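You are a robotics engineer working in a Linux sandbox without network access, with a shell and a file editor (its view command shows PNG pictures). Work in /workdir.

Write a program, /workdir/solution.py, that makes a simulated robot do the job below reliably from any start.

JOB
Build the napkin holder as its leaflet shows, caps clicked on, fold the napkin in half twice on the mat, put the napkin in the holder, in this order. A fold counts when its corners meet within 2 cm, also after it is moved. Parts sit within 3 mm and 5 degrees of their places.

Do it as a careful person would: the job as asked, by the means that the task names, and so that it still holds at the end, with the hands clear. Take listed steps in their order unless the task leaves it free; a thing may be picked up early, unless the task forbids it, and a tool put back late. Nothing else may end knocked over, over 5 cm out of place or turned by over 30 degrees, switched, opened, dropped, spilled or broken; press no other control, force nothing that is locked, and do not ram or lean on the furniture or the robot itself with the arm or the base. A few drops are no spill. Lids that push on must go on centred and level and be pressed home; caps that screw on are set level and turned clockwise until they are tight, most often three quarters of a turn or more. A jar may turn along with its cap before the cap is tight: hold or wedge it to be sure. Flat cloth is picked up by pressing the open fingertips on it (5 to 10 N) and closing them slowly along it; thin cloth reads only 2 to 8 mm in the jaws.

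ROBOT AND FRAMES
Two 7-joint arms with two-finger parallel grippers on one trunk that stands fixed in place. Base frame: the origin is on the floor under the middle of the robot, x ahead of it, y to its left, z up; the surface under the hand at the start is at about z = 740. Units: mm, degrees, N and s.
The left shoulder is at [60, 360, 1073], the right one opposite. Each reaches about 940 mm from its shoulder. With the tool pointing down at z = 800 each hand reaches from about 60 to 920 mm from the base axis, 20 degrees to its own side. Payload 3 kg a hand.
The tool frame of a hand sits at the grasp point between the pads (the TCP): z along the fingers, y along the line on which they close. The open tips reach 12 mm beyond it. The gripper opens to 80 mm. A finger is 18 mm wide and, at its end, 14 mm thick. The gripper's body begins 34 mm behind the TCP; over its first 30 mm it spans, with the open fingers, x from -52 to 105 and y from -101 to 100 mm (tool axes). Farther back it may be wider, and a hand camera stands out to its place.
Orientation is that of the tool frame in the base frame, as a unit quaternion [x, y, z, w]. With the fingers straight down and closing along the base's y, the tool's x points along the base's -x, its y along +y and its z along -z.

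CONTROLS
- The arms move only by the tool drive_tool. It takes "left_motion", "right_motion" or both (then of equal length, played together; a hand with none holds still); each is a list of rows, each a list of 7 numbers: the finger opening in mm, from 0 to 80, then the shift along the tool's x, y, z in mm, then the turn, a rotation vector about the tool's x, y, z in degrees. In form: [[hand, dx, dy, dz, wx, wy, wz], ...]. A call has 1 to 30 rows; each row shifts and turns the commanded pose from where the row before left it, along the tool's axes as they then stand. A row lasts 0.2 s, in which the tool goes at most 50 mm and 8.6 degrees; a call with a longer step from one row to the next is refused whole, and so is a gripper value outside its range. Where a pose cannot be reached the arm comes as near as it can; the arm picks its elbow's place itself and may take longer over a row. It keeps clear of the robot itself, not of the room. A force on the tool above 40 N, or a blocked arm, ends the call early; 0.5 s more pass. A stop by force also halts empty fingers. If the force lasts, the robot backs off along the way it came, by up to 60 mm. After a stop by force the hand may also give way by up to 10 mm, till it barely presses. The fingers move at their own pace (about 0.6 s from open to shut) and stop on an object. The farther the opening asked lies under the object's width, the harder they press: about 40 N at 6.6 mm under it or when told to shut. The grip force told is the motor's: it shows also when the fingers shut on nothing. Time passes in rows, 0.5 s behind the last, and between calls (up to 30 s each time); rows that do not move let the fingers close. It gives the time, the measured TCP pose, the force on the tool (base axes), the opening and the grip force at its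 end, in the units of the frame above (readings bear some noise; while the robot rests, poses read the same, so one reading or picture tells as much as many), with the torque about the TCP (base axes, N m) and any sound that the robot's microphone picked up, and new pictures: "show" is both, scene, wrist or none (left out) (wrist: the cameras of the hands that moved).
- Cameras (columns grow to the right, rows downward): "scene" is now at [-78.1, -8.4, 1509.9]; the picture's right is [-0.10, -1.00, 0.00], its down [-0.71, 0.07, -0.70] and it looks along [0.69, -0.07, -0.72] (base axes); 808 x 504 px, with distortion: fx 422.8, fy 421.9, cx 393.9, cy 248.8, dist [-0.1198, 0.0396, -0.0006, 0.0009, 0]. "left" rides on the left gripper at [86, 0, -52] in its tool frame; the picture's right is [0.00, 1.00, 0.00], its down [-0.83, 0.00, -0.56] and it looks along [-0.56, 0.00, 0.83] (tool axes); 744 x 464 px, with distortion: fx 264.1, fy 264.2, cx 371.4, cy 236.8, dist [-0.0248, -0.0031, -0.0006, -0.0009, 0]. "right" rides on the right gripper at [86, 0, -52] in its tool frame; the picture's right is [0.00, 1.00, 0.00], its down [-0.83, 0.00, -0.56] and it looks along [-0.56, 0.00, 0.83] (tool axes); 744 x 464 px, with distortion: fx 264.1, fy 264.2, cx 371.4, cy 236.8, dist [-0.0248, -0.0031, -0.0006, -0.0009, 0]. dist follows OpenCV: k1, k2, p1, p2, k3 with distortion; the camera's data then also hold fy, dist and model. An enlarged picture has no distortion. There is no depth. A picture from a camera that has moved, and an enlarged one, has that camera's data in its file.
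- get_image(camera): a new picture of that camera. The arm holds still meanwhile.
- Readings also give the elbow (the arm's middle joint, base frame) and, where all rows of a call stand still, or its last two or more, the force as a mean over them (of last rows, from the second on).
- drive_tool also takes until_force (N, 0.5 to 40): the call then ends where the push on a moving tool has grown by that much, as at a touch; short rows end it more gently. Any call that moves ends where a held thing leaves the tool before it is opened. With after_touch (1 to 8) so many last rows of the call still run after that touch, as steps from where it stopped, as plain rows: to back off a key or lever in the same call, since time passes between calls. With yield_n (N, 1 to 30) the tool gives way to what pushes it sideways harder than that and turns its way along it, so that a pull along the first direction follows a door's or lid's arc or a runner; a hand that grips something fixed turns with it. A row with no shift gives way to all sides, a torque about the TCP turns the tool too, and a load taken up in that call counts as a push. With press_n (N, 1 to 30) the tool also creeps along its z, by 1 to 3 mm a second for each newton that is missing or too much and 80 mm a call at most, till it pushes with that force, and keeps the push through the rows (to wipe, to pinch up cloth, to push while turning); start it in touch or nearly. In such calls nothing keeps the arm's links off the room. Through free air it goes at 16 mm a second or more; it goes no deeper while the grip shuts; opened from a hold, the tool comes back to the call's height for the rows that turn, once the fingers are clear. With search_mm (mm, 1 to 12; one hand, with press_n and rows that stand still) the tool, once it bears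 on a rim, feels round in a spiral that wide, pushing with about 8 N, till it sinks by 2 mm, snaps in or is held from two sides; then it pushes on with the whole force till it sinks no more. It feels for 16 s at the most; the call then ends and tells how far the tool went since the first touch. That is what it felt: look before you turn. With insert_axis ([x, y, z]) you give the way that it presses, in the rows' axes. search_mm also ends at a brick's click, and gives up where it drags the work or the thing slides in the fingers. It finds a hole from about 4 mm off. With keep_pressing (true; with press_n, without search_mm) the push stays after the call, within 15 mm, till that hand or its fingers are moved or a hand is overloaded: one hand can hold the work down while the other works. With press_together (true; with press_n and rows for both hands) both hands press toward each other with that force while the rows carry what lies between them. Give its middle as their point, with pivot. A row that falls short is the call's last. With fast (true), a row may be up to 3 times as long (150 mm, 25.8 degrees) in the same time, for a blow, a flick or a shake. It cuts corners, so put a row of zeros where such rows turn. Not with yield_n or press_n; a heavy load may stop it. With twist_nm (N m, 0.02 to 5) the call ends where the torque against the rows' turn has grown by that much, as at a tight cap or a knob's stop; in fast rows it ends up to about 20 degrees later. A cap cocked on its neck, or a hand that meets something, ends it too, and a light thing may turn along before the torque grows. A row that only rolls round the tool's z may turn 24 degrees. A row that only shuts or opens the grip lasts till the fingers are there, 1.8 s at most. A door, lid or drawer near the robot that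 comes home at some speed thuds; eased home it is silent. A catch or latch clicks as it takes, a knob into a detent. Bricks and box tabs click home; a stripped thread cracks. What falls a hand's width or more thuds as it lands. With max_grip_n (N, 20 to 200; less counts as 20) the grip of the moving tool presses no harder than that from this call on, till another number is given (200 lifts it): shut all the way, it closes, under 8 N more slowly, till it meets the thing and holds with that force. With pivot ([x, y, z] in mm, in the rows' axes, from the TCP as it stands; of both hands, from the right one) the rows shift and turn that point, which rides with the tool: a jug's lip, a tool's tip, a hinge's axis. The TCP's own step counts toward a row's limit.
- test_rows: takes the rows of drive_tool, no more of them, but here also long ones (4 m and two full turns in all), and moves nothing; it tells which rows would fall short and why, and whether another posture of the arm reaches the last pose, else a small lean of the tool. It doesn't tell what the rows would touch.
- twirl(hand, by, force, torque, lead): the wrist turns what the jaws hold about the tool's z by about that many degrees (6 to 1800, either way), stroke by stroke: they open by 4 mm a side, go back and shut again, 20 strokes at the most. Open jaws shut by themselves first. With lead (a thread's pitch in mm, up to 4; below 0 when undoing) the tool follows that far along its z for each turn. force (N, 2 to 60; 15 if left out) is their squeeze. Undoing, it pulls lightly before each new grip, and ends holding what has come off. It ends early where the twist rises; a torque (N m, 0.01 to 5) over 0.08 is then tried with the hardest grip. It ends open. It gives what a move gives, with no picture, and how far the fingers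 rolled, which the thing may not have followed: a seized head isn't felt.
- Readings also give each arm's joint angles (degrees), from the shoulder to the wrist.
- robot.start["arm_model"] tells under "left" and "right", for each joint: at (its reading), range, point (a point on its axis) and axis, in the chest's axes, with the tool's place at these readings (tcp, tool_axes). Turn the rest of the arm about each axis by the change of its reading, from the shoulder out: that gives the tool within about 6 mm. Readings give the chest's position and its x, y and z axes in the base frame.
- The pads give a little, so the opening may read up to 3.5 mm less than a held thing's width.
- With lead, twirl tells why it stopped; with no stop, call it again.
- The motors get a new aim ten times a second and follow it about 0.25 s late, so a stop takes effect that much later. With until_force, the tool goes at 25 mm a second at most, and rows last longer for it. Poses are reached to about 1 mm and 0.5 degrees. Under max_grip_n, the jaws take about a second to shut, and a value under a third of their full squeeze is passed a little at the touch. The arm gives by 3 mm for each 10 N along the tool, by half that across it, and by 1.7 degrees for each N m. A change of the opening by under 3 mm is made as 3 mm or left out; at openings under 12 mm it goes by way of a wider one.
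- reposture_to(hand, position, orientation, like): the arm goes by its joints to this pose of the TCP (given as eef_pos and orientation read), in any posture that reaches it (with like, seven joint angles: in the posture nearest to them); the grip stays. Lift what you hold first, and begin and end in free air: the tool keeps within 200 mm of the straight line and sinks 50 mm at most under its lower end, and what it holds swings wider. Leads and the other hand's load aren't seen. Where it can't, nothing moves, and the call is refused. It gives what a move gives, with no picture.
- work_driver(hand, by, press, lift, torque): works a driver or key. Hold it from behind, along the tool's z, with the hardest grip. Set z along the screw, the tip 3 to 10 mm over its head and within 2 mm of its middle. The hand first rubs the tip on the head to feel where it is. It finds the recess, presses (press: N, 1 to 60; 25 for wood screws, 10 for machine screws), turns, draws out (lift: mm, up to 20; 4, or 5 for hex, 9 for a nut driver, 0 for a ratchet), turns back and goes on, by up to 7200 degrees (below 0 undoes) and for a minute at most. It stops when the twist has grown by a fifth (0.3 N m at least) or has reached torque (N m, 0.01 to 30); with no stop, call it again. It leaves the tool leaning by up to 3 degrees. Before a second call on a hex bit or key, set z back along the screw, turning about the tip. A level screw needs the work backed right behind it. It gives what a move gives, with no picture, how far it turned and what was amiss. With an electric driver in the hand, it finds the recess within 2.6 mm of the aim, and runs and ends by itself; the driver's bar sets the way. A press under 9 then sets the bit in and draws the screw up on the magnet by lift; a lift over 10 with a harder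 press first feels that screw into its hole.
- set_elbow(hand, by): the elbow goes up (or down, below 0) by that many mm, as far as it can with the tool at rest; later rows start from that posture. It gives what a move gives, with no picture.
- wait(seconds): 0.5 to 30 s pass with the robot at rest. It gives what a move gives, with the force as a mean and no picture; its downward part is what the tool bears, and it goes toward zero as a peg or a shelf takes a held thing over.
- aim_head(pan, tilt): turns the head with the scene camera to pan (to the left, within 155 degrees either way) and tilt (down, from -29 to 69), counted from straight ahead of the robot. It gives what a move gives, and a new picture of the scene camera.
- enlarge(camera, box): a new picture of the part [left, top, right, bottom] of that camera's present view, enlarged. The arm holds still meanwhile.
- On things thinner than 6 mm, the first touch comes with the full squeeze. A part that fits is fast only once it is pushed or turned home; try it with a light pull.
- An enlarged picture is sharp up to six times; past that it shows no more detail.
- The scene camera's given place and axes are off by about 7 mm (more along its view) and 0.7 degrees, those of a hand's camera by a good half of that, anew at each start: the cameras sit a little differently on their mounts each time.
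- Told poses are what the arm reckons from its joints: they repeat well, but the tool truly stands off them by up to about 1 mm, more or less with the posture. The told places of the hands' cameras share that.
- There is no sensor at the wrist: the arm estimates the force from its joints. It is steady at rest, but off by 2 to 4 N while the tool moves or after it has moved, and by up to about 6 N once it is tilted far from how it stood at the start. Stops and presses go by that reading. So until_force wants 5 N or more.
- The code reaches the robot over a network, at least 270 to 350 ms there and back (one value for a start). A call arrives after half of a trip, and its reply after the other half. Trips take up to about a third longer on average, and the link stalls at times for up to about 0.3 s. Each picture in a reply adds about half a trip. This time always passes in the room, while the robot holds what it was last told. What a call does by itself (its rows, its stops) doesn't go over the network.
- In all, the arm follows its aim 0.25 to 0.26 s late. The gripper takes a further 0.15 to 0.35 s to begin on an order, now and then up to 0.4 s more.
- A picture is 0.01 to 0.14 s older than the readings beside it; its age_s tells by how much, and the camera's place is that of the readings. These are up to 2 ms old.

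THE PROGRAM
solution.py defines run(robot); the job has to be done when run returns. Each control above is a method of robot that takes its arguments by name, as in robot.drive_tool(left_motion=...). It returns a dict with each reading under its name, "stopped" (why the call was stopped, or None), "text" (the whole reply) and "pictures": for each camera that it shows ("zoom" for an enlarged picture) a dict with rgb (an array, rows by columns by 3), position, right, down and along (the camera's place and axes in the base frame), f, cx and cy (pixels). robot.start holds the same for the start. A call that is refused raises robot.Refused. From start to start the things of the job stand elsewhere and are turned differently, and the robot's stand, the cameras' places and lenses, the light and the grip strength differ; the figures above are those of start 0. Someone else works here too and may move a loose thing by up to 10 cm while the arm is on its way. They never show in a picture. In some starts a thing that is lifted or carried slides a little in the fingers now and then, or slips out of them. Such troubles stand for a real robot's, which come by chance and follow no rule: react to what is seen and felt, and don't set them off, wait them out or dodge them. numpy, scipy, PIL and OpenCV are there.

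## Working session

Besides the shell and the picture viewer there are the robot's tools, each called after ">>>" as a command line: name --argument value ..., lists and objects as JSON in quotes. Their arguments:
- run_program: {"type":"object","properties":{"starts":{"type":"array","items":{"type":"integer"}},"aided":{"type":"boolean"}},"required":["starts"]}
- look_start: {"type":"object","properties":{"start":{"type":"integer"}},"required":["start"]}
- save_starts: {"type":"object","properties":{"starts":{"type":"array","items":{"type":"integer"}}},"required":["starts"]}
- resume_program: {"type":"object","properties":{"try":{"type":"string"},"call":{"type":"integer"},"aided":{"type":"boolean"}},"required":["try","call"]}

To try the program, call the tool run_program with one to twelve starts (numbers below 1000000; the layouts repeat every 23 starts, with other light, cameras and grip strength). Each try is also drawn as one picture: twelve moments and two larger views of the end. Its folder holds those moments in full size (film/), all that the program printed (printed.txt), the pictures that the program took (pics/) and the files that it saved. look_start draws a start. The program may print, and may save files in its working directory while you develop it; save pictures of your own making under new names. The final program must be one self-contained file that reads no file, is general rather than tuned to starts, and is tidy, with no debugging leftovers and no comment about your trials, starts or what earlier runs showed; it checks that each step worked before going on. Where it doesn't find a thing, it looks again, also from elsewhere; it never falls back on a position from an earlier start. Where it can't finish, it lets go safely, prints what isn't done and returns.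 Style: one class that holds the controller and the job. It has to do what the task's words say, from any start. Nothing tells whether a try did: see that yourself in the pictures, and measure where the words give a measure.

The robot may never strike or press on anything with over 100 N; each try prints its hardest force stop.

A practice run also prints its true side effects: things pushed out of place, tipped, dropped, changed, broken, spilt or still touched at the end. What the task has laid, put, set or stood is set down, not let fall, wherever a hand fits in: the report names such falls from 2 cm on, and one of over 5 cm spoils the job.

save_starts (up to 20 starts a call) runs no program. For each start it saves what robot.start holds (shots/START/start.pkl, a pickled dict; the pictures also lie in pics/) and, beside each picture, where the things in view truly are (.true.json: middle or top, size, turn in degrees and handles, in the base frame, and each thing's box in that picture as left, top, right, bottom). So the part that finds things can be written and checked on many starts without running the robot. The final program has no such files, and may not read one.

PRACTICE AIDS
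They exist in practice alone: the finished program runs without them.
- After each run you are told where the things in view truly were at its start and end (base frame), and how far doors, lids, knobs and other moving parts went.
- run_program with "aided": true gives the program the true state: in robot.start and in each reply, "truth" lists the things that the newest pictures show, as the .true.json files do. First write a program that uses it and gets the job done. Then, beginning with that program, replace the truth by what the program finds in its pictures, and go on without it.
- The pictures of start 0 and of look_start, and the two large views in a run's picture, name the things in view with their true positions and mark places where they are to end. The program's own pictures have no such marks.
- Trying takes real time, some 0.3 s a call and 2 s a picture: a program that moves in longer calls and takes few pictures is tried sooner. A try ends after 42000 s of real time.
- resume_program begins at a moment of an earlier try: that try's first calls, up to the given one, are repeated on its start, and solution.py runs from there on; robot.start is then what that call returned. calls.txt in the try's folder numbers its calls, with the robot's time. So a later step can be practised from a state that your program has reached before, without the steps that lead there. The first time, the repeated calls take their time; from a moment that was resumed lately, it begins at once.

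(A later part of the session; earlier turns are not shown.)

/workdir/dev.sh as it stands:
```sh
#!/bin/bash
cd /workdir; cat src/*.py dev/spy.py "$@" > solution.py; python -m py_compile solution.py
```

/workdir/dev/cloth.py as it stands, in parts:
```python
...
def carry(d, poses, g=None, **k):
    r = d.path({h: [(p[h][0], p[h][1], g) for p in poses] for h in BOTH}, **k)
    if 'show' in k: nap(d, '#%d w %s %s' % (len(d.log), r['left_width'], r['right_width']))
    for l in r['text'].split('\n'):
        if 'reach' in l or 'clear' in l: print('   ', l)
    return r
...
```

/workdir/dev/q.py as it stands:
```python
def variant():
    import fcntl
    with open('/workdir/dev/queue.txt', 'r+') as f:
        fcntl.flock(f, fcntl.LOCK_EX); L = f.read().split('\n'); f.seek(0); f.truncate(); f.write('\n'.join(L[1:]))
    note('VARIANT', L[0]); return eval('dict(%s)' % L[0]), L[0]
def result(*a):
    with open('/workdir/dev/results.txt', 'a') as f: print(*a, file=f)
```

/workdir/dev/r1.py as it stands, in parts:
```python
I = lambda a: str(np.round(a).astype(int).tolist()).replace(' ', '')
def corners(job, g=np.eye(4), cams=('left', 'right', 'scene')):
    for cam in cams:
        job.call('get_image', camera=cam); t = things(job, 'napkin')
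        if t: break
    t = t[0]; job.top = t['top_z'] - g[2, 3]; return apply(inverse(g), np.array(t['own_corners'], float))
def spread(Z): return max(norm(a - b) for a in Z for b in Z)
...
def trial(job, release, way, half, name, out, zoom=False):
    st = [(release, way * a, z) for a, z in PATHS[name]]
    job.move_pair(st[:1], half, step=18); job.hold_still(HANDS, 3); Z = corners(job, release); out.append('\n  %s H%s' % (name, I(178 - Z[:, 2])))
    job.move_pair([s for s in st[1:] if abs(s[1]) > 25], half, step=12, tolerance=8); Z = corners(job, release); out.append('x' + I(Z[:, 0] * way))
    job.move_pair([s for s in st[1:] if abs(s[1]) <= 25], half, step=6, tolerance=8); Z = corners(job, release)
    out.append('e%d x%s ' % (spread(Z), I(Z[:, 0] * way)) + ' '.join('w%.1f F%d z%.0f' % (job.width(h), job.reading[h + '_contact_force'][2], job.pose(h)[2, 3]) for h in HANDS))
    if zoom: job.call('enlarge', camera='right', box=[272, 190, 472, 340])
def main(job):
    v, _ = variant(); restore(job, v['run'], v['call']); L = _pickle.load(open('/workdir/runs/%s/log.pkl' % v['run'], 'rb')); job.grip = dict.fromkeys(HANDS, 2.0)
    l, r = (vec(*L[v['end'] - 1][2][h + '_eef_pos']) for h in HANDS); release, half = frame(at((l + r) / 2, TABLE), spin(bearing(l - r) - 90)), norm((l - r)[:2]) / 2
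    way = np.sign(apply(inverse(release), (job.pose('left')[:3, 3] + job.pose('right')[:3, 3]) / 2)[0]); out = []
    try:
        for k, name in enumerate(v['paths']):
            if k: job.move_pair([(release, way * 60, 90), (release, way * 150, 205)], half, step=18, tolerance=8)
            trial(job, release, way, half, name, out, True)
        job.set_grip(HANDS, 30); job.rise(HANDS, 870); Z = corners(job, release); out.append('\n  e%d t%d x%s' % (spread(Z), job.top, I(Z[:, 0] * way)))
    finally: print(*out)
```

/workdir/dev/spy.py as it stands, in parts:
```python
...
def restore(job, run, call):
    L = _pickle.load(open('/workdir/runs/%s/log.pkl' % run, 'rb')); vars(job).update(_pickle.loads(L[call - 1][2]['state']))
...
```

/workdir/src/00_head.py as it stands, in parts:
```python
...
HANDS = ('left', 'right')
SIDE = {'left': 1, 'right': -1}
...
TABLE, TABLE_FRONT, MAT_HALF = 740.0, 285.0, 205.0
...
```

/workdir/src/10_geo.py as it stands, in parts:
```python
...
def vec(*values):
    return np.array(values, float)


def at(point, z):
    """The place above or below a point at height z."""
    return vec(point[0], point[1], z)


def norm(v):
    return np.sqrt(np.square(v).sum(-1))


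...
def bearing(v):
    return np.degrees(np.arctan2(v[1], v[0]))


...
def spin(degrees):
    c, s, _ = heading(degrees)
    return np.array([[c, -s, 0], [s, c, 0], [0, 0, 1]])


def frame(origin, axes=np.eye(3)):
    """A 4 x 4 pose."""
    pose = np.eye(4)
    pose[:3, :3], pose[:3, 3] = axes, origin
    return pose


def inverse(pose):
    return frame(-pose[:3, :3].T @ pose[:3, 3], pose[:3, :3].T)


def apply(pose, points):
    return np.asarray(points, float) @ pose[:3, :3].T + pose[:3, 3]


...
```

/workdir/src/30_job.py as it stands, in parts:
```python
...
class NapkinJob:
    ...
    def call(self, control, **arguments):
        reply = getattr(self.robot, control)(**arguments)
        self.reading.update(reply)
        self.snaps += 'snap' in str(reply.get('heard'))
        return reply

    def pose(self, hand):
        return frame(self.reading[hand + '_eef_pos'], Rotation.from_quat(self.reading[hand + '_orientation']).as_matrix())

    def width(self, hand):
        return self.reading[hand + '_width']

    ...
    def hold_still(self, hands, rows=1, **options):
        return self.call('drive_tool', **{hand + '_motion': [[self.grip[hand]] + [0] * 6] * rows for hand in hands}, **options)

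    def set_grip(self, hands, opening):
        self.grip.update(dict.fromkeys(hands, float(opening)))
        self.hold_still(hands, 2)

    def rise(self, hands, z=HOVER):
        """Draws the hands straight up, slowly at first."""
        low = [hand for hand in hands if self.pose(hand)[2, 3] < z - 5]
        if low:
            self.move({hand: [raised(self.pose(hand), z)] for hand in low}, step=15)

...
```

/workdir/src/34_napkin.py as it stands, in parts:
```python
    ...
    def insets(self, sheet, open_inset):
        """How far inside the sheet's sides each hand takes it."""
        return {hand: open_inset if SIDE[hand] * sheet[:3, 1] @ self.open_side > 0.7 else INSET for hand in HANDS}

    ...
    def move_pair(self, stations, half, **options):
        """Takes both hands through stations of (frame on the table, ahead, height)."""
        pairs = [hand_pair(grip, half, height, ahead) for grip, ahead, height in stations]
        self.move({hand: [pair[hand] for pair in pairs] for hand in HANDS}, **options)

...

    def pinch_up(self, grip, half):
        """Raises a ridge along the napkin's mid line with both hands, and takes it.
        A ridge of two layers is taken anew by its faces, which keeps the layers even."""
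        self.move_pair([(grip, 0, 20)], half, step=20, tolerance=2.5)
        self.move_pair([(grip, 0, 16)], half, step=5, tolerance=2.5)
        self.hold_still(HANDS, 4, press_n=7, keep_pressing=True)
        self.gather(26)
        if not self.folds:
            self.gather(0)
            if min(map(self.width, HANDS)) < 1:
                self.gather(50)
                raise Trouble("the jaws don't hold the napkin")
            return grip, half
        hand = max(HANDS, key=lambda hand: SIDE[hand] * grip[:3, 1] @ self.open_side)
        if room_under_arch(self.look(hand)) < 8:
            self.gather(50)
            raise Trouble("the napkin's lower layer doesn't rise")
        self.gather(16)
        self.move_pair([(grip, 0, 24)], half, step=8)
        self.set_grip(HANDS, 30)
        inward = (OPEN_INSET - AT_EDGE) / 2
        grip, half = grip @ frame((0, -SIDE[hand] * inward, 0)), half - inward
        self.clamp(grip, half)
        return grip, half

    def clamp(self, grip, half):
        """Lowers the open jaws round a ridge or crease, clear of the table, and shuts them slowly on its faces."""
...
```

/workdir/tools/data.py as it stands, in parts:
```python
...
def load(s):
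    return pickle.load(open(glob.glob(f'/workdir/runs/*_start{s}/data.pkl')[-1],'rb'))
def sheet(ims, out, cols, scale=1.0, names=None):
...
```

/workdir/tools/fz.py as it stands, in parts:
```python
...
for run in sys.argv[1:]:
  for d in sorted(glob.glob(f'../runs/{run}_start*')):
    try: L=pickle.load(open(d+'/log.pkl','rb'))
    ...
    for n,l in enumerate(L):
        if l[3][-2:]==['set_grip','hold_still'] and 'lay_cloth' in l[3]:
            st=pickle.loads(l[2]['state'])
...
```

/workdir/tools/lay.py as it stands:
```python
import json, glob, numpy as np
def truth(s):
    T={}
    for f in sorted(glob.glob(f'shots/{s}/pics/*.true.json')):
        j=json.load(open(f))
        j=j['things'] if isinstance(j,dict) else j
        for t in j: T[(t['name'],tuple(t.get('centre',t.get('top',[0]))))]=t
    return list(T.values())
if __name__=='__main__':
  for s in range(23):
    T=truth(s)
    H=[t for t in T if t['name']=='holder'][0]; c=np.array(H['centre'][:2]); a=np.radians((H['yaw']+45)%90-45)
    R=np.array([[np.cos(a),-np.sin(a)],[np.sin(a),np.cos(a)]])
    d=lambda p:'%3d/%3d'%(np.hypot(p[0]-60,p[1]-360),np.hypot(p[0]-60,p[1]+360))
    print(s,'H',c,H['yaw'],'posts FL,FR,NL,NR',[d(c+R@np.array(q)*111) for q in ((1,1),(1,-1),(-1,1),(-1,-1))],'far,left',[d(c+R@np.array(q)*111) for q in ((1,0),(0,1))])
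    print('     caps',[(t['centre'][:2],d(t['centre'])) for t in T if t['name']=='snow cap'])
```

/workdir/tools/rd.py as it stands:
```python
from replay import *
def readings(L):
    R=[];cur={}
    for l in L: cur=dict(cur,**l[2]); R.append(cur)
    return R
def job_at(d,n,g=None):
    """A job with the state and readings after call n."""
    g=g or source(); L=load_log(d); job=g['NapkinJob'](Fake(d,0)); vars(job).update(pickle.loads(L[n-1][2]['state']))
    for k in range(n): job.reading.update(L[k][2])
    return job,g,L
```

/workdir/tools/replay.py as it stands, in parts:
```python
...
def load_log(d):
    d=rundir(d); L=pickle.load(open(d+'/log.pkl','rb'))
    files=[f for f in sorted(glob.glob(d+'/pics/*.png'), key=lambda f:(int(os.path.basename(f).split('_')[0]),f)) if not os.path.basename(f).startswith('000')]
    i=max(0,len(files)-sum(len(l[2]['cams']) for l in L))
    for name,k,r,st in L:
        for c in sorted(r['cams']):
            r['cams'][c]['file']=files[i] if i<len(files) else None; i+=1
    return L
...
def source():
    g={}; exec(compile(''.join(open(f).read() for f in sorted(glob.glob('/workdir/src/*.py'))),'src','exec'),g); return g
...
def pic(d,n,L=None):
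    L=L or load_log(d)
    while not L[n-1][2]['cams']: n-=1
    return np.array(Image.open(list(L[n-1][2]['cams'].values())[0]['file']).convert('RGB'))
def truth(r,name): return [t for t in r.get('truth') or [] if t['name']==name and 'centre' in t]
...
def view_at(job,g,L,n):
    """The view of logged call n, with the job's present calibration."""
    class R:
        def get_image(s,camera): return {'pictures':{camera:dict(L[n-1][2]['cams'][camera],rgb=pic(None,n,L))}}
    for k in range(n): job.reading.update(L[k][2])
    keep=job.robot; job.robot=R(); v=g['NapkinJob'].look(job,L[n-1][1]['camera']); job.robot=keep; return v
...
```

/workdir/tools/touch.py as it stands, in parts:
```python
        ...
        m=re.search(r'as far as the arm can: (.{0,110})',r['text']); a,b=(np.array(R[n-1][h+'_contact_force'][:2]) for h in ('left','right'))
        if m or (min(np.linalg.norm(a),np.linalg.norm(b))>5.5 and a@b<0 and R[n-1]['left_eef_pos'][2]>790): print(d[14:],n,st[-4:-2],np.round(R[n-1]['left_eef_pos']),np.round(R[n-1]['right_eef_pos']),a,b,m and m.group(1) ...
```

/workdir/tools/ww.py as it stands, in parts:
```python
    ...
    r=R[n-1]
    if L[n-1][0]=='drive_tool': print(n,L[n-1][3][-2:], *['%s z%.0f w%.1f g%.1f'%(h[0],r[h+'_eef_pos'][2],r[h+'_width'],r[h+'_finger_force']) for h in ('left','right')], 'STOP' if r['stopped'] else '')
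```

```bash
cd /workdir/tools; python - <<'E'
from rd import *
import glob
fs=sorted(glob.glob('../runs/193_start137/pics/*zoom*.png')); print(len(fs))
ims=[np.array(Image.open(f).convert('RGB')) for f in fs]; print(ims[0].shape)
L=load_log('../runs/192_start137'); a=pic(None,274,L)[150:350,240:506]; a=cv2.resize(a,ims[0].shape[1::-1],interpolation=cv2.INTER_CUBIC)
sheet([a,ims[0],ims[2],ims[-1]],'/workdir/v/a.png',2,560/ims[0].shape[1],['arch','A','C','B'])
E
```

```text
7
(462, 744, 3)
```

View /workdir/v/a.png

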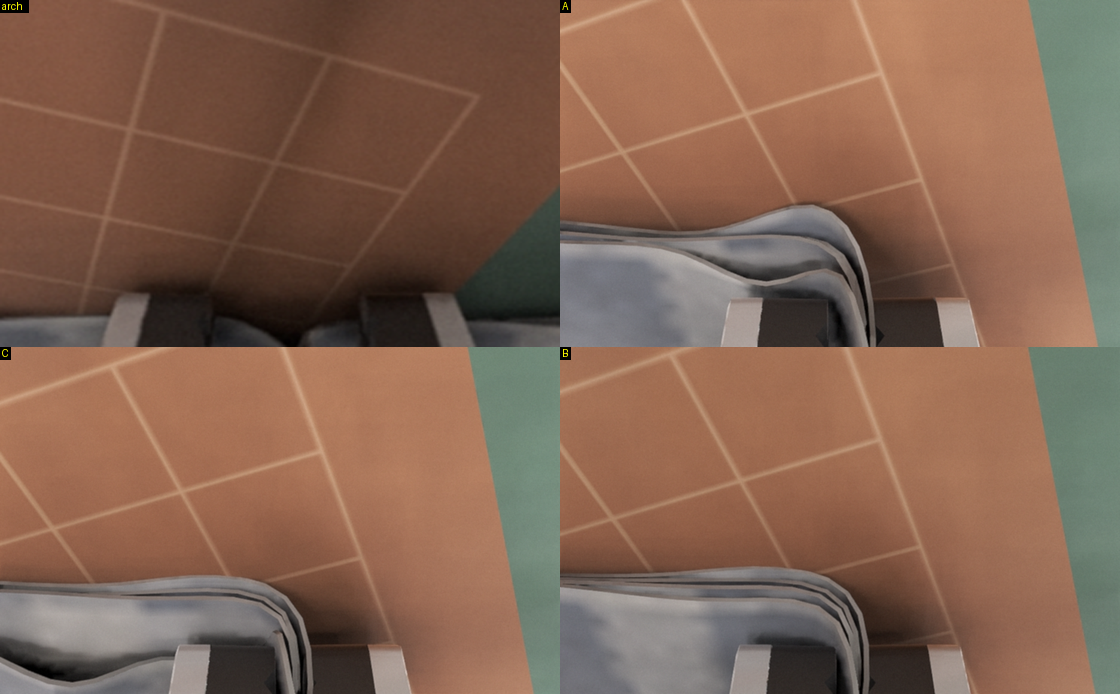

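```bash
cd /workdir/tools; cat > gw.py <<'E'
from rd import *
import glob,itertools
rows=[]
for run in sys.argv[1:]:
  for d in sorted(glob.glob(f'../runs/{run}_start*')):
    try: L=pickle.load(open(d+'/log.pkl','rb'))
    except Exception: continue
    R=readings(L)
    for n,l in enumerate(L[:-1]):
        if l[3][-1]=='clamp' and l[0]=='drive_tool' and 'lay_cloth' in ''.join(L[n+1][3]).replace('lay2','lay_cloth')+('lay_cloth' if 'mp2' in L[n+1][3] and R[n+1]['left_width']<10 and R[n+1]['left_eef_pos'][2]>790 else ''):
            st=pickle.loads(l[2]['state']); r=R[n]; ap=np.array(r['left_eef_pos'])-r['right_eef_pos']
            o,c=('left','right') if ap@st['open_side']>0 else ('right','left')
            k=next((m for m in range(n+1,len(L)) if R[m]['left_width']>15),None)
            t=k and next((truth(m[2],'napkin') for m in L[k:] if m[0]=='get_image' and truth(m[2],'napkin')),None)
            e=-1
            if t: C=np.array(t[0]['own_corners']); e=max(np.linalg.norm(a-b) for a in C for b in C)
            f=lambda r,h:'%.1f,%d'%(r[h+'_width'],r[h+'_finger_force'])
            rows.append(('F' if 'pinch_up' in l[3] else 'T',r[o+'_width'],e,'%s:%d %s>%s %s>%s e%d'%(d[8:].split('start')[1],n+1,f(r,o),f(R[n+1],o),f(r,c),f(R[n+1],c),e)))
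for kind in 'FT':
    print(kind); 
    for r in sorted(rows,key=lambda r:r[1]):
        if r[0]==kind and (r[2]>11 or r[2]<0 or r[1]<3.7 or r[1]>5): print('  ',r[3])
    print('  rest',[r[1] for r in sorted(rows,key=lambda r:r[1]) if r[0]==kind and 0<r[2]<=11])
E
python gw.py 191 192
```

```text
F
   124:89 4.3,20>4.3,20 2.4,43>2.4,44 e12
   125:87 4.4,11>4.4,11 2.4,37>2.4,37 e13
   130:91 4.5,7>4.5,8 3.8,5>3.8,5 e20
   115:308 4.8,11>3.6,8 4.2,9>4.2,9 e23
   133:260 4.8,10>4.8,10 2.2,2>2.2,2 e13
   131:90 4.9,8>4.9,8 3.8,8>3.8,7 e11
   137:280 5.1,13>3.5,8 3.9,6>3.9,7 e26
  rest [4.0, 4.3, 4.3, 4.6, 4.6, 4.7, 4.8, 4.8, 4.9, 5.0, 5.0, 5.0]
T
   134:357 2.0,28>2.0,27 4.0,7>3.8,6 e134
   137:312 2.0,26>2.0,26 3.9,7>3.9,7 e151
   137:328 2.3,1>2.3,1 3.5,5>3.5,4 e155
   137:344 2.3,18>2.0,17 4.3,11>2.3,0 e-1
   115:339 3.4,6>3.4,6 4.2,9>4.2,9 e21
   117:365 3.9,6>3.6,4 4.7,9>2.6,3 e-1
   134:373 4.2,5>2.0,1 3.5,5>2.8,2 e132
   123:297 4.4,12>4.4,12 4.0,13>4.0,13 e11
   130:118 4.5,9>4.5,8 4.2,5>4.2,5 e14
   130:144 4.5,8>4.5,8 3.8,6>3.8,5 e15
   130:169 4.5,8>4.5,7 3.8,10>3.5,9 e13
   117:283 4.7,9>4.7,9 3.9,7>3.9,7 e18
   104:342 4.8,12>4.8,12 3.6,13>3.6,13 e-1
   134:340 4.8,10>3.2,4 4.0,6>4.0,5 e22
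   134:395 5.0,9>2.0,0 2.5,28>2.5,27 e-1
   128:112 5.1,9>5.1,9 4.6,8>4.5,8 e8
   128:162 5.1,8>5.1,7 4.3,7>4.3,8 e8
   133:292 5.1,12>5.1,11 3.3,3>2.2,1 e-1
   134:308 5.2,11>5.0,11 4.8,8>4.8,8 e8
   126:157 5.6,10>3.1,4 3.6,6>3.6,6 e40
  rest [3.9, 4.0, 4.0, 4.0, 4.2, 4.2, 4.2, 4.2, 4.2, 4.2, 4.2, 4.3, 4.3, 4.4, 4.4, 4.4, 4.4, 4.4, 4.5, 4.5, 4.5, 4.5, 4.6, 4.6, 4.6, 4.6, 4.6, 4.6, 4.6, 4.8, 4.8, 4.8, 4.8, 4.8, 4.8, 5.0, 5.0, 5.0, 5.0, 5.1, 5.1, 5.2]
```

```bash
cd /workdir; python - <<'E'
s=open('dev/r1.py').read(); s=s[:s.index('def main')]
open('dev/lay.py','w').write(s)
E
cat > dev/r2.py <<'E'
def main(job):
    v, _ = variant(); restore(job, v['run'], v['call']); L = _pickle.load(open('/workdir/runs/%s/log.pkl' % v['run'], 'rb')); job.grip = dict.fromkeys(HANDS, 30.0)
    def pair(n):
        l, r = (vec(*L[n - 1][2][h + '_eef_pos']) for h in HANDS); return frame(at((l + r) / 2, TABLE), spin(bearing(l - r) - 90)), norm((l - r)[:2]) / 2
    grip, half = pair(v['call'] + 2); out = []; hand = max(HANDS, key=lambda hand: SIDE[hand] * grip[:3, 1] @ job.open_side)
    W = lambda: '%.1f,%d' % (job.width(hand), job.reading[hand + '_finger_force'])
    zoom = lambda: job.call('enlarge', camera=hand, box=[292, 210, 452, 330])
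    try:
        for k in range(v['n']):
            job.clamp(grip, half); out.append('\n  ' + W()); zoom()
            for z in v['zs']: job.move_pair([(grip, 0, z)], half, step=15, tolerance=6); out.append('%d:%s' % (z, W()))
            zoom()
            if k < v['n'] - 1: job.move_pair([(grip, 0, 22)], half, step=10, tolerance=6); job.set_grip(HANDS, 30); out.append(I(corners(job, grip)[:, 0]) + 't%d' % job.top); zoom()
        job.move_pair([(grip, 0, 205)], half, step=15, tolerance=6); out.append(W())
        release, _ = pair(v['end']); way = np.sign(apply(inverse(release), pair(v['end'] - 4)[0][:3, 3])[0])
        trial(job, release, way, half, 'B', out)
        job.set_grip(HANDS, 30); job.rise(HANDS, 870); Z = corners(job, release); out.append('\n  e%d t%d x%s' % (spread(Z), job.top, I(Z[:, 0] * way)))
    finally: print(*out)
E
echo "run='192_start137',call=277,end=287,n=3,zs=(35,55,80,110)" > dev/queue.txt; ./dev.sh dev/q.py dev/lay.py dev/r2.py
```

```text
(no output)
```

>>> resume_program --try "runs/192_start137" --call 277 --aided true

```text
start 137: the program ran to its end; ended at 704 s after 46 calls; force stops 0; side effects: none; picture: runs/194_start137/film.png
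truly, at the start (base frame, mm): holder middle [552.0, 14.0, 768.0], turned -90.0 degrees; snowflake panel middle [624.0, -185.0, 764.0], turned 7.0 degrees; lettered panel middle [628.0, -221.0, 764.0], turned 7.0 degrees; snowflake panel middle [632.0, -257.0, 764.0], turned 7.0 degrees; lettered panel middle [637.0, -292.0, 764.0], turned 7.0 degrees; snow cap middle [754.0, 8.0, 750.0], turned -136.0 degrees; snow cap middle [736.0, -58.0, 750.0], turned 61.0 degrees; snow cap middle [788.0, -141.0, 750.0], turned -112.0 degrees; snow cap middle [807.0, -232.0, 750.0], turned 27.0 degrees; napkin middle [719.0, 405.0, 741.0], its own corners [[491.0, 471.0, 741.0], [652.0, 180.0, 741.0], [943.0, 346.0, 741.0], [791.0, 623.0, 741.0]], 98% lying open; mat top [710.0, 360.0, 740.0], turned 90.0 degrees; holder top [552.0, 14.0, 748.0], turned 90.0 degrees; panel rest middle [630.0, -239.0, 748.0], turned -83.0 degrees; long snowflake arm middle [585.0, -372.0, 746.0], turned -3.0 degrees; long snowflake arm middle [585.0, -438.0, 746.0], turned 1.0 degrees; long snowflake arm middle [735.0, -372.0, 746.0], turned 3.0 degrees
truly, at the end (base frame, mm): holder middle [546.0, 14.0, 768.0], turned -89.0 degrees; snowflake panel middle [544.0, 123.0, 768.0], turned 1.0 degrees; lettered panel middle [656.0, 15.0, 768.0], turned 91.0 degrees; snowflake panel middle [548.0, -96.0, 768.0], turned 1.0 degrees; lettered panel middle [436.0, 12.0, 768.0], turned 91.0 degrees; snow cap middle [654.0, 125.0, 799.0], turned 25.0 degrees; snow cap middle [438.0, -98.0, 798.0], turned 103.0 degrees; snow cap middle [434.0, 122.0, 798.0], turned -81.0 degrees; snow cap middle [658.0, -95.0, 798.0], turned 50.0 degrees; napkin middle [627.0, 263.0, 743.0], its own corners [[677.0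, 159.0, 742.0], [675.0, 163.0, 741.0], [666.0, 162.0, 741.0], [673.0, 163.0, 743.0]], 26% lying open; mat top [710.0, 360.0, 740.0], turned 90.0 degrees; holder top [546.0, 14.0, 748.0], turned 91.0 degrees

  5.1,13 35:3.5,6 55:3.5,7 80:3.5,7 110:3.5,7 [67,-100,-102,55]t26 
  4.3,10 35:4.3,10 55:4.3,10 80:4.3,10 110:4.3,10 [67,-100,-103,55]t25 
  4.7,11 35:4.7,11 55:4.7,10 80:4.7,10 110:4.7,10 4.7,10 
  B H[159,158,156,147] x[189,185,176,184] e11 x[153,150,142,148] w3.5 F2 z759 w4.7 F1 z759 
  e11 t16 x[154,151,143,149]
calls 46 time 703
```

```bash
cd /workdir/tools; cat > zz.py <<'E'
from rd import *
import glob
fs=sorted(glob.glob('../runs/%s*/pics/*zoom*.png'%sys.argv[1])); cols=int(sys.argv[2]); pick=list(map(int,sys.argv[3:])) or range(len(fs))
ims=[np.array(Image.open(fs[k]).convert('RGB')) for k in pick]
sheet(ims,'/workdir/v/a.png',cols,1100/cols/ims[0].shape[1],list(pick))
E
python zz.py 194 3 0 1 2 3 4 5
```

```text
(no output)
```

View /workdir/v/a.png

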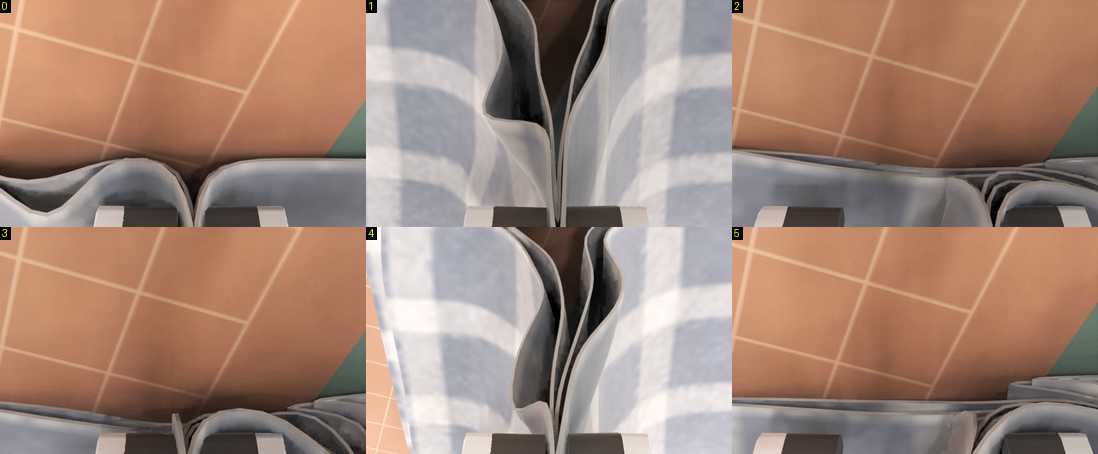

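```bash
cd /workdir; cat > dev/r3.py <<'E'
def main(job):
    v, _ = variant(); restore(job, v['run'], v['call']); L = _pickle.load(open('/workdir/runs/%s/log.pkl' % v['run'], 'rb')); job.grip = dict.fromkeys(HANDS, 30.0)
    def pair(n):
        l, r = (vec(*L[n - 1][2][h + '_eef_pos']) for h in HANDS); return frame(at((l + r) / 2, TABLE), spin(bearing(l - r) - 90)), norm((l - r)[:2]) / 2
    grip, half = pair(v['call'] + 2); out = []; hand = max(HANDS, key=lambda hand: SIDE[hand] * grip[:3, 1] @ job.open_side)
    W = lambda: '%.1f,%d' % (job.width(hand), job.reading[hand + '_finger_force'])
    def zoom(): job.call('enlarge', camera=hand, box=[252, 230, 492, 380]); out.append(W() + I(corners(job, grip, (hand,))[:, 0]) + 't%d' % job.top)
    try:
        zoom(); job.move_pair([(grip, 0, 23)], half, step=8); zoom(); job.move_pair([(grip, 0, 18)], half, step=4); zoom()
        for w in (20, 12, 2): job.set_grip(HANDS, w); zoom()
    finally: print(*out)
E
echo "run='192_start137',call=277" > dev/queue.txt; ./dev.sh dev/q.py dev/lay.py dev/r3.py
```

```text
(no output)
```

>>> resume_program --try "runs/192_start137" --call 277 --aided true

```text
start 137: the program ran to its end; ended at 634 s after 17 calls; force stops 0; side effects: plaid napkin is still touched; picture: runs/195_start137/film.png
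truly, at the start (base frame, mm): holder middle [552.0, 14.0, 768.0], turned -90.0 degrees; snowflake panel middle [624.0, -185.0, 764.0], turned 7.0 degrees; lettered panel middle [628.0, -221.0, 764.0], turned 7.0 degrees; snowflake panel middle [632.0, -257.0, 764.0], turned 7.0 degrees; lettered panel middle [637.0, -292.0, 764.0], turned 7.0 degrees; snow cap middle [754.0, 8.0, 750.0], turned -136.0 degrees; snow cap middle [736.0, -58.0, 750.0], turned 61.0 degrees; snow cap middle [788.0, -141.0, 750.0], turned -112.0 degrees; snow cap middle [807.0, -232.0, 750.0], turned 27.0 degrees; napkin middle [719.0, 405.0, 741.0], its own corners [[491.0, 471.0, 741.0], [652.0, 180.0, 741.0], [943.0, 346.0, 741.0], [791.0, 623.0, 741.0]], 98% lying open; mat top [710.0, 360.0, 740.0], turned 90.0 degrees; holder top [552.0, 14.0, 748.0], turned 90.0 degrees; panel rest middle [630.0, -239.0, 748.0], turned -83.0 degrees; long snowflake arm middle [585.0, -372.0, 746.0], turned -3.0 degrees; long snowflake arm middle [585.0, -438.0, 746.0], turned 1.0 degrees; long snowflake arm middle [735.0, -372.0, 746.0], turned 3.0 degrees
truly, at the end (base frame, mm): holder middle [546.0, 14.0, 768.0], turned -89.0 degrees; snowflake panel middle [544.0, 123.0, 768.0], turned 1.0 degrees; lettered panel middle [656.0, 15.0, 768.0], turned 91.0 degrees; snowflake panel middle [548.0, -96.0, 768.0], turned 1.0 degrees; lettered panel middle [436.0, 12.0, 768.0], turned 91.0 degrees; snow cap middle [438.0, -98.0, 798.0], turned 103.0 degrees; snow cap middle [434.0, 122.0, 798.0], turned -81.0 degrees; napkin middle [498.0, 302.0, 742.0], its own corners [[667.0, 278.0, 741.0], [383.0, 178.0, 741.0], [382.0, 177.0, 742.0], [660.0, 274.0, 742.0]], 47% lying open; mat top [710.0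, 360.0, 740.0], turned 90.0 degrees; holder top [546.0, 14.0, 748.0], turned 91.0 degrees
29.6,0[152,-150,-151,145]t25 29.6,0[152,-150,-151,145]t25 29.6,0[152,-150,-151,145]t25 19.9,0[152,-150,-151,145]t24 12.5,0[151,-150,-151,143]t23 3.5,6[151,-150,-151,144]t23
calls 17 time 633
```

```bash
cd /workdir/tools; python zz.py 195 3
```

```text
(no output)
```

View /workdir/v/a.png

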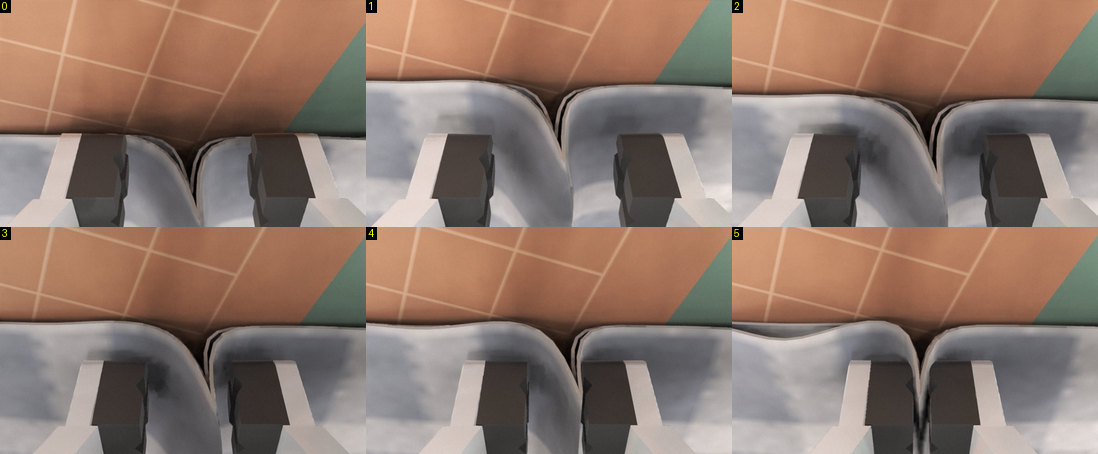

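```bash
cd /workdir; cat > dev/r4.py <<'E'
def main(job):
    v, _ = variant(); restore(job, v['run'], v['call']); L = _pickle.load(open('/workdir/runs/%s/log.pkl' % v['run'], 'rb')); job.grip = dict.fromkeys(HANDS, 2.0)
    l, r = (vec(*L[v['end'] - 1][2][h + '_eef_pos']) for h in HANDS); release, half = frame(at((l + r) / 2, TABLE), spin(bearing(l - r) - 90)), norm((l - r)[:2]) / 2
    way = np.sign(apply(inverse(release), (job.pose('left')[:3, 3] + job.pose('right')[:3, 3]) / 2)[0]); out = []
    try:
        job.move_pair([(release, way * 200, 205), (release, way * -80, 205)], half, step=18, tolerance=8)
        trial(job, release @ frame((way * 175, 0, 0)), -way, half, 'B', out, True)
        job.move_pair([(release, way * 175, 100), (release, way * 200, 205)], half, step=18, tolerance=8)
        trial(job, release, way, half, 'B', out, True)
        job.set_grip(HANDS, 30); job.rise(HANDS, 870); Z = corners(job, release); out.append('\n  e%d t%d x%s' % (spread(Z), job.top, I(Z[:, 0] * way)))
    finally: print(*out)
E
echo "run='192_start137',call=283,end=287" > dev/queue.txt; ./dev.sh dev/q.py dev/lay.py dev/r4.py
```

```text
(no output)
```

>>> resume_program --try "runs/192_start137" --call 283 --aided true

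```text
start 137: the program ran to its end; ended at 690 s after 22 calls; force stops 0; side effects: none; picture: runs/196_start137/film.png
truly, at the start (base frame, mm): holder middle [552.0, 14.0, 768.0], turned -90.0 degrees; snowflake panel middle [624.0, -185.0, 764.0], turned 7.0 degrees; lettered panel middle [628.0, -221.0, 764.0], turned 7.0 degrees; snowflake panel middle [632.0, -257.0, 764.0], turned 7.0 degrees; lettered panel middle [637.0, -292.0, 764.0], turned 7.0 degrees; snow cap middle [754.0, 8.0, 750.0], turned -136.0 degrees; snow cap middle [736.0, -58.0, 750.0], turned 61.0 degrees; snow cap middle [788.0, -141.0, 750.0], turned -112.0 degrees; snow cap middle [807.0, -232.0, 750.0], turned 27.0 degrees; napkin middle [719.0, 405.0, 741.0], its own corners [[491.0, 471.0, 741.0], [652.0, 180.0, 741.0], [943.0, 346.0, 741.0], [791.0, 623.0, 741.0]], 98% lying open; mat top [710.0, 360.0, 740.0], turned 90.0 degrees; holder top [552.0, 14.0, 748.0], turned 90.0 degrees; panel rest middle [630.0, -239.0, 748.0], turned -83.0 degrees; long snowflake arm middle [585.0, -372.0, 746.0], turned -3.0 degrees; long snowflake arm middle [585.0, -438.0, 746.0], turned 1.0 degrees; long snowflake arm middle [735.0, -372.0, 746.0], turned 3.0 degrees
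truly, at the end (base frame, mm): holder middle [550.0, 13.0, 768.0], turned -90.0 degrees; snowflake panel middle [550.0, 123.0, 768.0], turned 0.0 degrees; lettered panel middle [660.0, 13.0, 768.0], turned 90.0 degrees; snowflake panel middle [550.0, -97.0, 768.0], turned 0.0 degrees; lettered panel middle [440.0, 14.0, 768.0], turned 90.0 degrees; snow cap middle [660.0, 123.0, 799.0], turned 24.0 degrees; snow cap middle [440.0, -97.0, 798.0], turned 102.0 degrees; snow cap middle [440.0, 123.0, 798.0], turned -82.0 degrees; snow cap middle [660.0, -97.0, 798.0], turned 49.0 degrees; napkin middle [621.0, 262.0, 743.0], its own corners [[668.0, 157.0, 742.0], [670.0, 163.0, 741.0], [654.0, 159.0, 741.0], [659.0, 162.0, 744.0]], 27% lying open; mat top [710.0, 360.0, 740.0], turned 90.0 degrees; holder top [550.0, 13.0, 748.0], turned 90.0 degrees

  B H[169,168,163,152] x[179,181,182,160] e22 x[143,145,145,123] w4.3 F-2 z758 w3.5 F3 z767 
  B H[164,160,153,144] x[184,183,168,171] e18 x[153,151,137,140] w4.3 F0 z759 w7.0 F14 z762 
  e16 t20 x[146,146,132,136]
calls 22 time 689
```

```bash
cd /workdir; sed -n '/^def room_under_arch/,/^$/p;/^def edge_offset/,/^$/p;/^def cloth_at/,/^$/p;/^def find_napkin/,/^def napkin_lies_at/p' src/27_find.py; cat src/20_cam.py
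cat > dev/r5.py <<'E'
def main(job):
    v, _ = variant(); restore(job, v['run'], v['call']); L = _pickle.load(open('/workdir/runs/%s/log.pkl' % v['run'], 'rb')); job.grip = dict.fromkeys(HANDS, 30.0)
    def pair(n):
        l, r = (vec(*L[n - 1][2][h + '_eef_pos']) for h in HANDS); return frame(at((l + r) / 2, TABLE), spin(bearing(l - r) - 90)), norm((l - r)[:2]) / 2
    grip, half = pair(v['call'] + 2); out = []; hand = max(HANDS, key=lambda hand: SIDE[hand] * grip[:3, 1] @ job.open_side)
    W = lambda: '%.1f,%d' % (job.width(hand), job.reading[hand + '_finger_force'])
    def zoom(): job.call('enlarge', camera=hand, box=[252, 230, 492, 380])
    l, r = (apply(grip, (0, SIDE[h] * half, 0)) + (h == hand) * v['dx'] * job.pose(h)[:3, 1] for h in HANDS); grip = frame((l + r) / 2, spin(bearing(l - r) - 90))
    try:
        job.move_pair([(grip, 0, 23)], half, step=8); zoom(); job.clamp(grip, half); out.append(W()); zoom()
        job.move_pair([(grip, 0, 40)], half, step=15); out.append(W()); job.move_pair([(grip, 0, 205)], half, step=15); job.hold_still(HANDS, 3); zoom(); out.append(I(205 - corners(job, grip)[:, 2]))
    finally: print(*out)
E
echo "run='192_start137',call=277,dx=4" > dev/queue.txt; ./dev.sh dev/q.py dev/lay.py dev/r5.py
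```

```text
def find_napkin(view, middle, half):
    """The four corners of the napkin's outline, counterclockwise, and the share of its rim that lies on
    straight sides between them. None if the view doesn't show all four sides."""
    places, cloth, seen = napkin_plan(view, middle, half)
    rim = places[cloth & ~ndimage.binary_erosion(cloth) & ndimage.binary_erosion(seen, iterations=6)]
    if len(rim) < 100:
        return None
    corners = np.c_[cv2.boxPoints(cv2.minAreaRect(np.float32(rim[:, :2]))), np.full(4, TABLE)]
    for tolerance in (25, 12, 6, 4):
        lines, straight = [], np.zeros(len(rim), bool)
        for a, b in sides_of(corners):
            along, aside, _ = apply(inverse(frame(a, spin(bearing(b - a)))), rim).T
            straight |= np.abs(aside) < tolerance
            near = rim[(np.abs(aside) < tolerance) & (along > tolerance) & (along < norm(b - a) - tolerance)]
            if len(near) < 15:
                return None
            dx, dy, x, y = cv2.fitLine(np.float32(near[:, :2]), cv2.DIST_L1, 0, 0.01, 0.01).ravel()
            lines.append(np.cross((x, y, 1), (dx, dy, 0)))
        meetings = np.cross(np.roll(lines, 1, 0), lines)
        corners[:, :2] = meetings[:, :2] / meetings[:, 2:]
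    return corners, straight.mean()


def napkin_lies_at(view, corners):
def cloth_at(view, place, xs, ys):
    """Whether the napkin shows at each point of a grid in a frame on the table. Where the view is covered,
    it is taken to lie on the frame's negative x side."""
    pixels = project(view, apply(place, np.stack(np.broadcast_arrays(xs[:, None], ys[None], 1.5), -1)))
    return np.where(sample(view['covered'], pixels) > 0.5, xs[:, None] < 0, has_colour(sample(view['tint'], pixels), 'white', 'check', 'blue'))

def edge_offset(view, place, reach):
    """How far along a frame's x axis the napkin's edge lies, if it is within this reach. Else None."""
    xs = np.arange(reach, -reach, -0.5)
    cloth = cloth_at(view, place, xs, np.arange(-10, 11, 2))
    agreement = np.cumsum(1 - 2 * cloth, axis=0) + cloth.sum(0)
    clear = (agreement.max(0) > 0.85 * len(xs)) & cloth[-4] & ~cloth[4]
    return np.median(xs[agreement.argmax(0)][clear]) - 0.25 if clear.mean() > 0.5 else None

def room_under_arch(view):
    """How much of the table shows between the jaws under a raised edge of the napkin, in square mm."""
    under = frame(at(view['tool'][:3, 3], TABLE), spin(yaw_of(view['tool'])))
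    return (~cloth_at(dict(view, covered=view['body']), under, np.arange(-14, -3, 0.5) + AT_EDGE, np.arange(-10, 10, 0.5))).sum() / 4



# ---------------------------------------------------------------- pictures

def camera_pose(picture):
    axes = np.c_[picture['right'], picture['down'], picture['along']]
    return frame(picture['position'], Rotation.from_matrix(axes).as_matrix())


def project(view, points, camera=None):
    """Pixels of base-frame points; points outside the lens's field get pixels far off."""
    local = apply(inverse(view['camera'] if camera is None else camera), points)
    depth = np.maximum(local[..., 2], 1e-3)
    x, y = local[..., 0] / depth, local[..., 1] / depth
    r2 = np.minimum(x * x + y * y, 4.0)
    k1, k2, p1, p2, k3 = view.get('dist', np.zeros(5))
    radial = 1 + r2 * (k1 + r2 * (k2 + r2 * k3))
    u = x * radial + 2 * p1 * x * y + p2 * (r2 + 2 * x * x)
    v = y * radial + 2 * p2 * x * y + p1 * (r2 + 2 * y * y)
    pixels = np.stack([view['f'] * u + view['cx'], view.get('fy', view['f']) * v + view['cy']], -1) - 0.5
    return np.where(r2[..., None] < 4.0, pixels, -1e4)


def inside(view, pixels, margin=0):
    height, width = view['rgb'].shape[:2]
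    return ((pixels >= margin) & (pixels <= vec(width - 1, height - 1) - margin)).all(-1)


def sample(image, pixels):
    """Bilinear samples of an image at a two-dimensional array of pixels."""
    return cv2.remap(image, pixels.astype(np.float32), None, cv2.INTER_LINEAR, borderMode=cv2.BORDER_REPLICATE)


def tints(rgb):
    """Per pixel: log R/B, log G*G/(R*B) and the log of the brightness."""
    red, green, blue = cv2.split(np.log(cv2.GaussianBlur(rgb.astype(np.float32), (0, 0), 0.7) + 4))
    return cv2.merge([red - blue, 2 * green - red - blue, (red + green + blue) / 3])


def colour_cast(tint, cast):
    """Improves a guess of the camera's colour cast by the table's colour, if enough of it shows."""
    colours = tint[::4, ::4, :2].reshape(-1, 2) - COLOURS['table']
    for radius in (0.25, 0.12, 0.08):
        table = norm((colours - cast) * (1, 1.6)) < radius
        if table.mean() < 0.08:
            break
        cast = np.median(colours[table], axis=0)
    return cast


def has_colour(tint, *names):
    """Where the nearest of the known colours is one of these."""
    distances = np.stack([norm(tint[..., :2] - np.float32(c)) for c in COLOURS.values()], -1)
    return np.isin(distances.argmin(-1), [list(COLOURS).index(name) for name in names])


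def plan(view, z, middle, half, step):
    """The view as seen from straight above, for things at height z:
    the places of its cells, their tints, and which of them the camera sees."""
    xs, ys = (np.arange(m - h, m + h, step) for m, h in zip(middle, np.broadcast_to(half, 2)))
    places = np.stack(np.broadcast_arrays(xs[:, None], ys[None], z), -1)
    pixels = project(view, places)
    seen = inside(view, pixels, 2) & (sample(view['covered'], pixels) < 0.5)
    return places, sample(view['tint'], pixels), seen


def masked(view, boxes):
    """The view without the part of the picture that these boxes fill."""
    mask = view['covered'].copy()
    grid = np.array(list(itertools.product(np.linspace(-1, 1, 9), repeat=3)))
    for middle, half in boxes:
        pixels = project(view, apply(middle, grid * half))
        pixels = pixels[pixels[:, 0] > -1e4]
        if len(pixels):
            cv2.fillConvexPoly(mask, cv2.convexHull(pixels.astype(np.int32)), 1)
    return dict(view, covered=mask)


def peaks(score, least, apart):
    """Indices of the local maxima above a threshold, best first."""
    found = np.argwhere((score == ndimage.maximum_filter(score, 5)) & (score > least))
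    kept = []
    for index in sorted(map(tuple, found), key=lambda i: -score[i]):
        if all(norm(np.subtract(index, other)) > apart for other in kept):
            kept.append(index)
    return kept


def distinct(poses, apart):
    """The poses without those that lie close to an earlier one."""
    return [pose for k, pose in enumerate(poses) if all(norm(pose[:2, 3] - other[:2, 3]) > apart for other in poses[:k])]
```

>>> resume_program --try "runs/192_start137" --call 277 --aided true

```text
start 137: the program ran to its end; ended at 636 s after 11 calls; force stops 0; side effects: plaid napkin is still touched; picture: runs/197_start137/film.png
truly, at the start (base frame, mm): holder middle [552.0, 14.0, 768.0], turned -90.0 degrees; snowflake panel middle [624.0, -185.0, 764.0], turned 7.0 degrees; lettered panel middle [628.0, -221.0, 764.0], turned 7.0 degrees; snowflake panel middle [632.0, -257.0, 764.0], turned 7.0 degrees; lettered panel middle [637.0, -292.0, 764.0], turned 7.0 degrees; snow cap middle [754.0, 8.0, 750.0], turned -136.0 degrees; snow cap middle [736.0, -58.0, 750.0], turned 61.0 degrees; snow cap middle [788.0, -141.0, 750.0], turned -112.0 degrees; snow cap middle [807.0, -232.0, 750.0], turned 27.0 degrees; napkin middle [719.0, 405.0, 741.0], its own corners [[491.0, 471.0, 741.0], [652.0, 180.0, 741.0], [943.0, 346.0, 741.0], [791.0, 623.0, 741.0]], 98% lying open; mat top [710.0, 360.0, 740.0], turned 90.0 degrees; holder top [552.0, 14.0, 748.0], turned 90.0 degrees; panel rest middle [630.0, -239.0, 748.0], turned -83.0 degrees; long snowflake arm middle [585.0, -372.0, 746.0], turned -3.0 degrees; long snowflake arm middle [585.0, -438.0, 746.0], turned 1.0 degrees; long snowflake arm middle [735.0, -372.0, 746.0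], turned 3.0 degrees
truly, at the end (base frame, mm): holder middle [546.0, 14.0, 768.0], turned -89.0 degrees; snowflake panel middle [544.0, 123.0, 768.0], turned 1.0 degrees; lettered panel middle [656.0, 15.0, 768.0], turned 91.0 degrees; snowflake panel middle [548.0, -96.0, 768.0], turned 1.0 degrees; lettered panel middle [436.0, 12.0, 768.0], turned 91.0 degrees; snow cap middle [654.0, 125.0, 799.0], turned 25.0 degrees; snow cap middle [438.0, -98.0, 798.0], turned 103.0 degrees; snow cap middle [434.0, 122.0, 798.0], turned -81.0 degrees; snow cap middle [658.0, -95.0, 798.0], turned 50.0 degrees; napkin middle [495.0, 303.0, 859.0], its own corners [[524.0, 231.0, 775.0], [521.0, 233.0, 774.0], [518.0, 225.0, 781.0], [526.0, 230.0, 785.0]], 5% lying open; mat top [710.0, 360.0, 740.0], turned 90.0 degrees; holder top [546.0, 14.0, 748.0], turned 91.0 degrees
3.5,5 3.5,5 [170,171,164,160]
calls 11 time 635
```

```bash
cd /workdir/tools; cat > ro.py <<'E'
from rd import *
import glob
g=source(); rows=[]; ims=[]
for run in sys.argv[1:]:
  for d in sorted(glob.glob(f'../runs/{run}_start*')):
    try: L=load_log(d)
    except Exception: continue
    R=readings(L)
    for n,l in enumerate(L[:-1]):
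        if l[3][-1]=='clamp' and l[0]=='drive_tool' and 'pinch_up' in l[3]:
            a=max(m for m in range(n) if L[m][0]=='get_image'); h=L[a][1]['camera']; job,_,_=job_at(d,a+1,g); v=view_at(job,g,L,a+1)
            under=g['frame'](g['at'](v['tool'][:3,3],740),g['spin'](g['yaw_of'](v['tool']))); xs=np.arange(-14,-3,0.5)-3; ys=np.arange(-10,10.1,0.5)
            M=~g['cloth_at'](dict(v,covered=v['body']),under,xs,ys); c=(M*ys).sum()/M.sum()
            sh=[g['apply'](g['inverse'](under),R[m][h+'_eef_pos'])[1] for m in (a+1,n-1,n)]
            k=next((m for m in range(n+1,len(L)) if R[m]['left_width']>15),None)
            t=k and next((truth(m[2],'napkin') for m in L[k:] if m[0]=='get_image' and truth(m[2],'napkin')),None)
            C=np.array(t[0]['own_corners']); e=max(np.linalg.norm(p-q) for p in C for q in C)
            rows.append((e,'%s %s area%d notch%.1f hand%s off%.1f e%d'%(d[-3:],h[0],M.sum()/4,c,np.round(sh,1),c-sh[1],e)))
for r in sorted(rows): print(r[1])
E
python ro.py 191 192
```

```text
117 l area67 notch-2.2 hand[-0.2  0.8  0.8] off-3.0 e8
132 l area60 notch-0.0 hand[-0.2  0.2  0.4] off-0.3 e8
122 l area80 notch1.2 hand[0.2 0.7 0.7] off0.5 e9
134 l area77 notch1.5 hand[ 0.2 -0.3 -0.3] off1.8 e9
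127 l area62 notch1.4 hand[ 0.  -0.1 -0.2] off1.5 e9
128 l area64 notch-0.1 hand[-0.1  0.3 -0.5] off-0.4 e9
121 l area50 notch-0.3 hand[-0.1 -0.7 -0.2] off0.4 e10
123 l area52 notch2.2 hand[-0.   0.5  0.4] off1.7 e10
126 l area47 notch0.9 hand[-0.1  0.6  0.3] off0.3 e10
123 l area61 notch1.4 hand[-0.1  0.5  0.7] off0.8 e10
129 l area63 notch-1.7 hand[0.  0.4 0.2] off-2.1 e10
104 l area57 notch1.5 hand[0.3 0.7 0.6] off0.8 e10
131 l area46 notch0.5 hand[0.1 0.9 1.2] off-0.4 e11
124 l area74 notch-1.1 hand[0.1 1.2 1.1] off-2.3 e12
125 l area102 notch0.4 hand[-0.3  1.   1. ] off-0.5 e13
133 l area66 notch0.7 hand[0.2 0.2 0.1] off0.6 e13
130 r area18 notch1.0 hand[ 0.2 -0.   0. ] off1.0 e20
115 r area30 notch0.1 hand[ 0.3 -0.9 -0.9] off0.9 e23
137 r area31 notch-0.1 hand[-0.3 -1.2 -0.4] off1.1 e26
```

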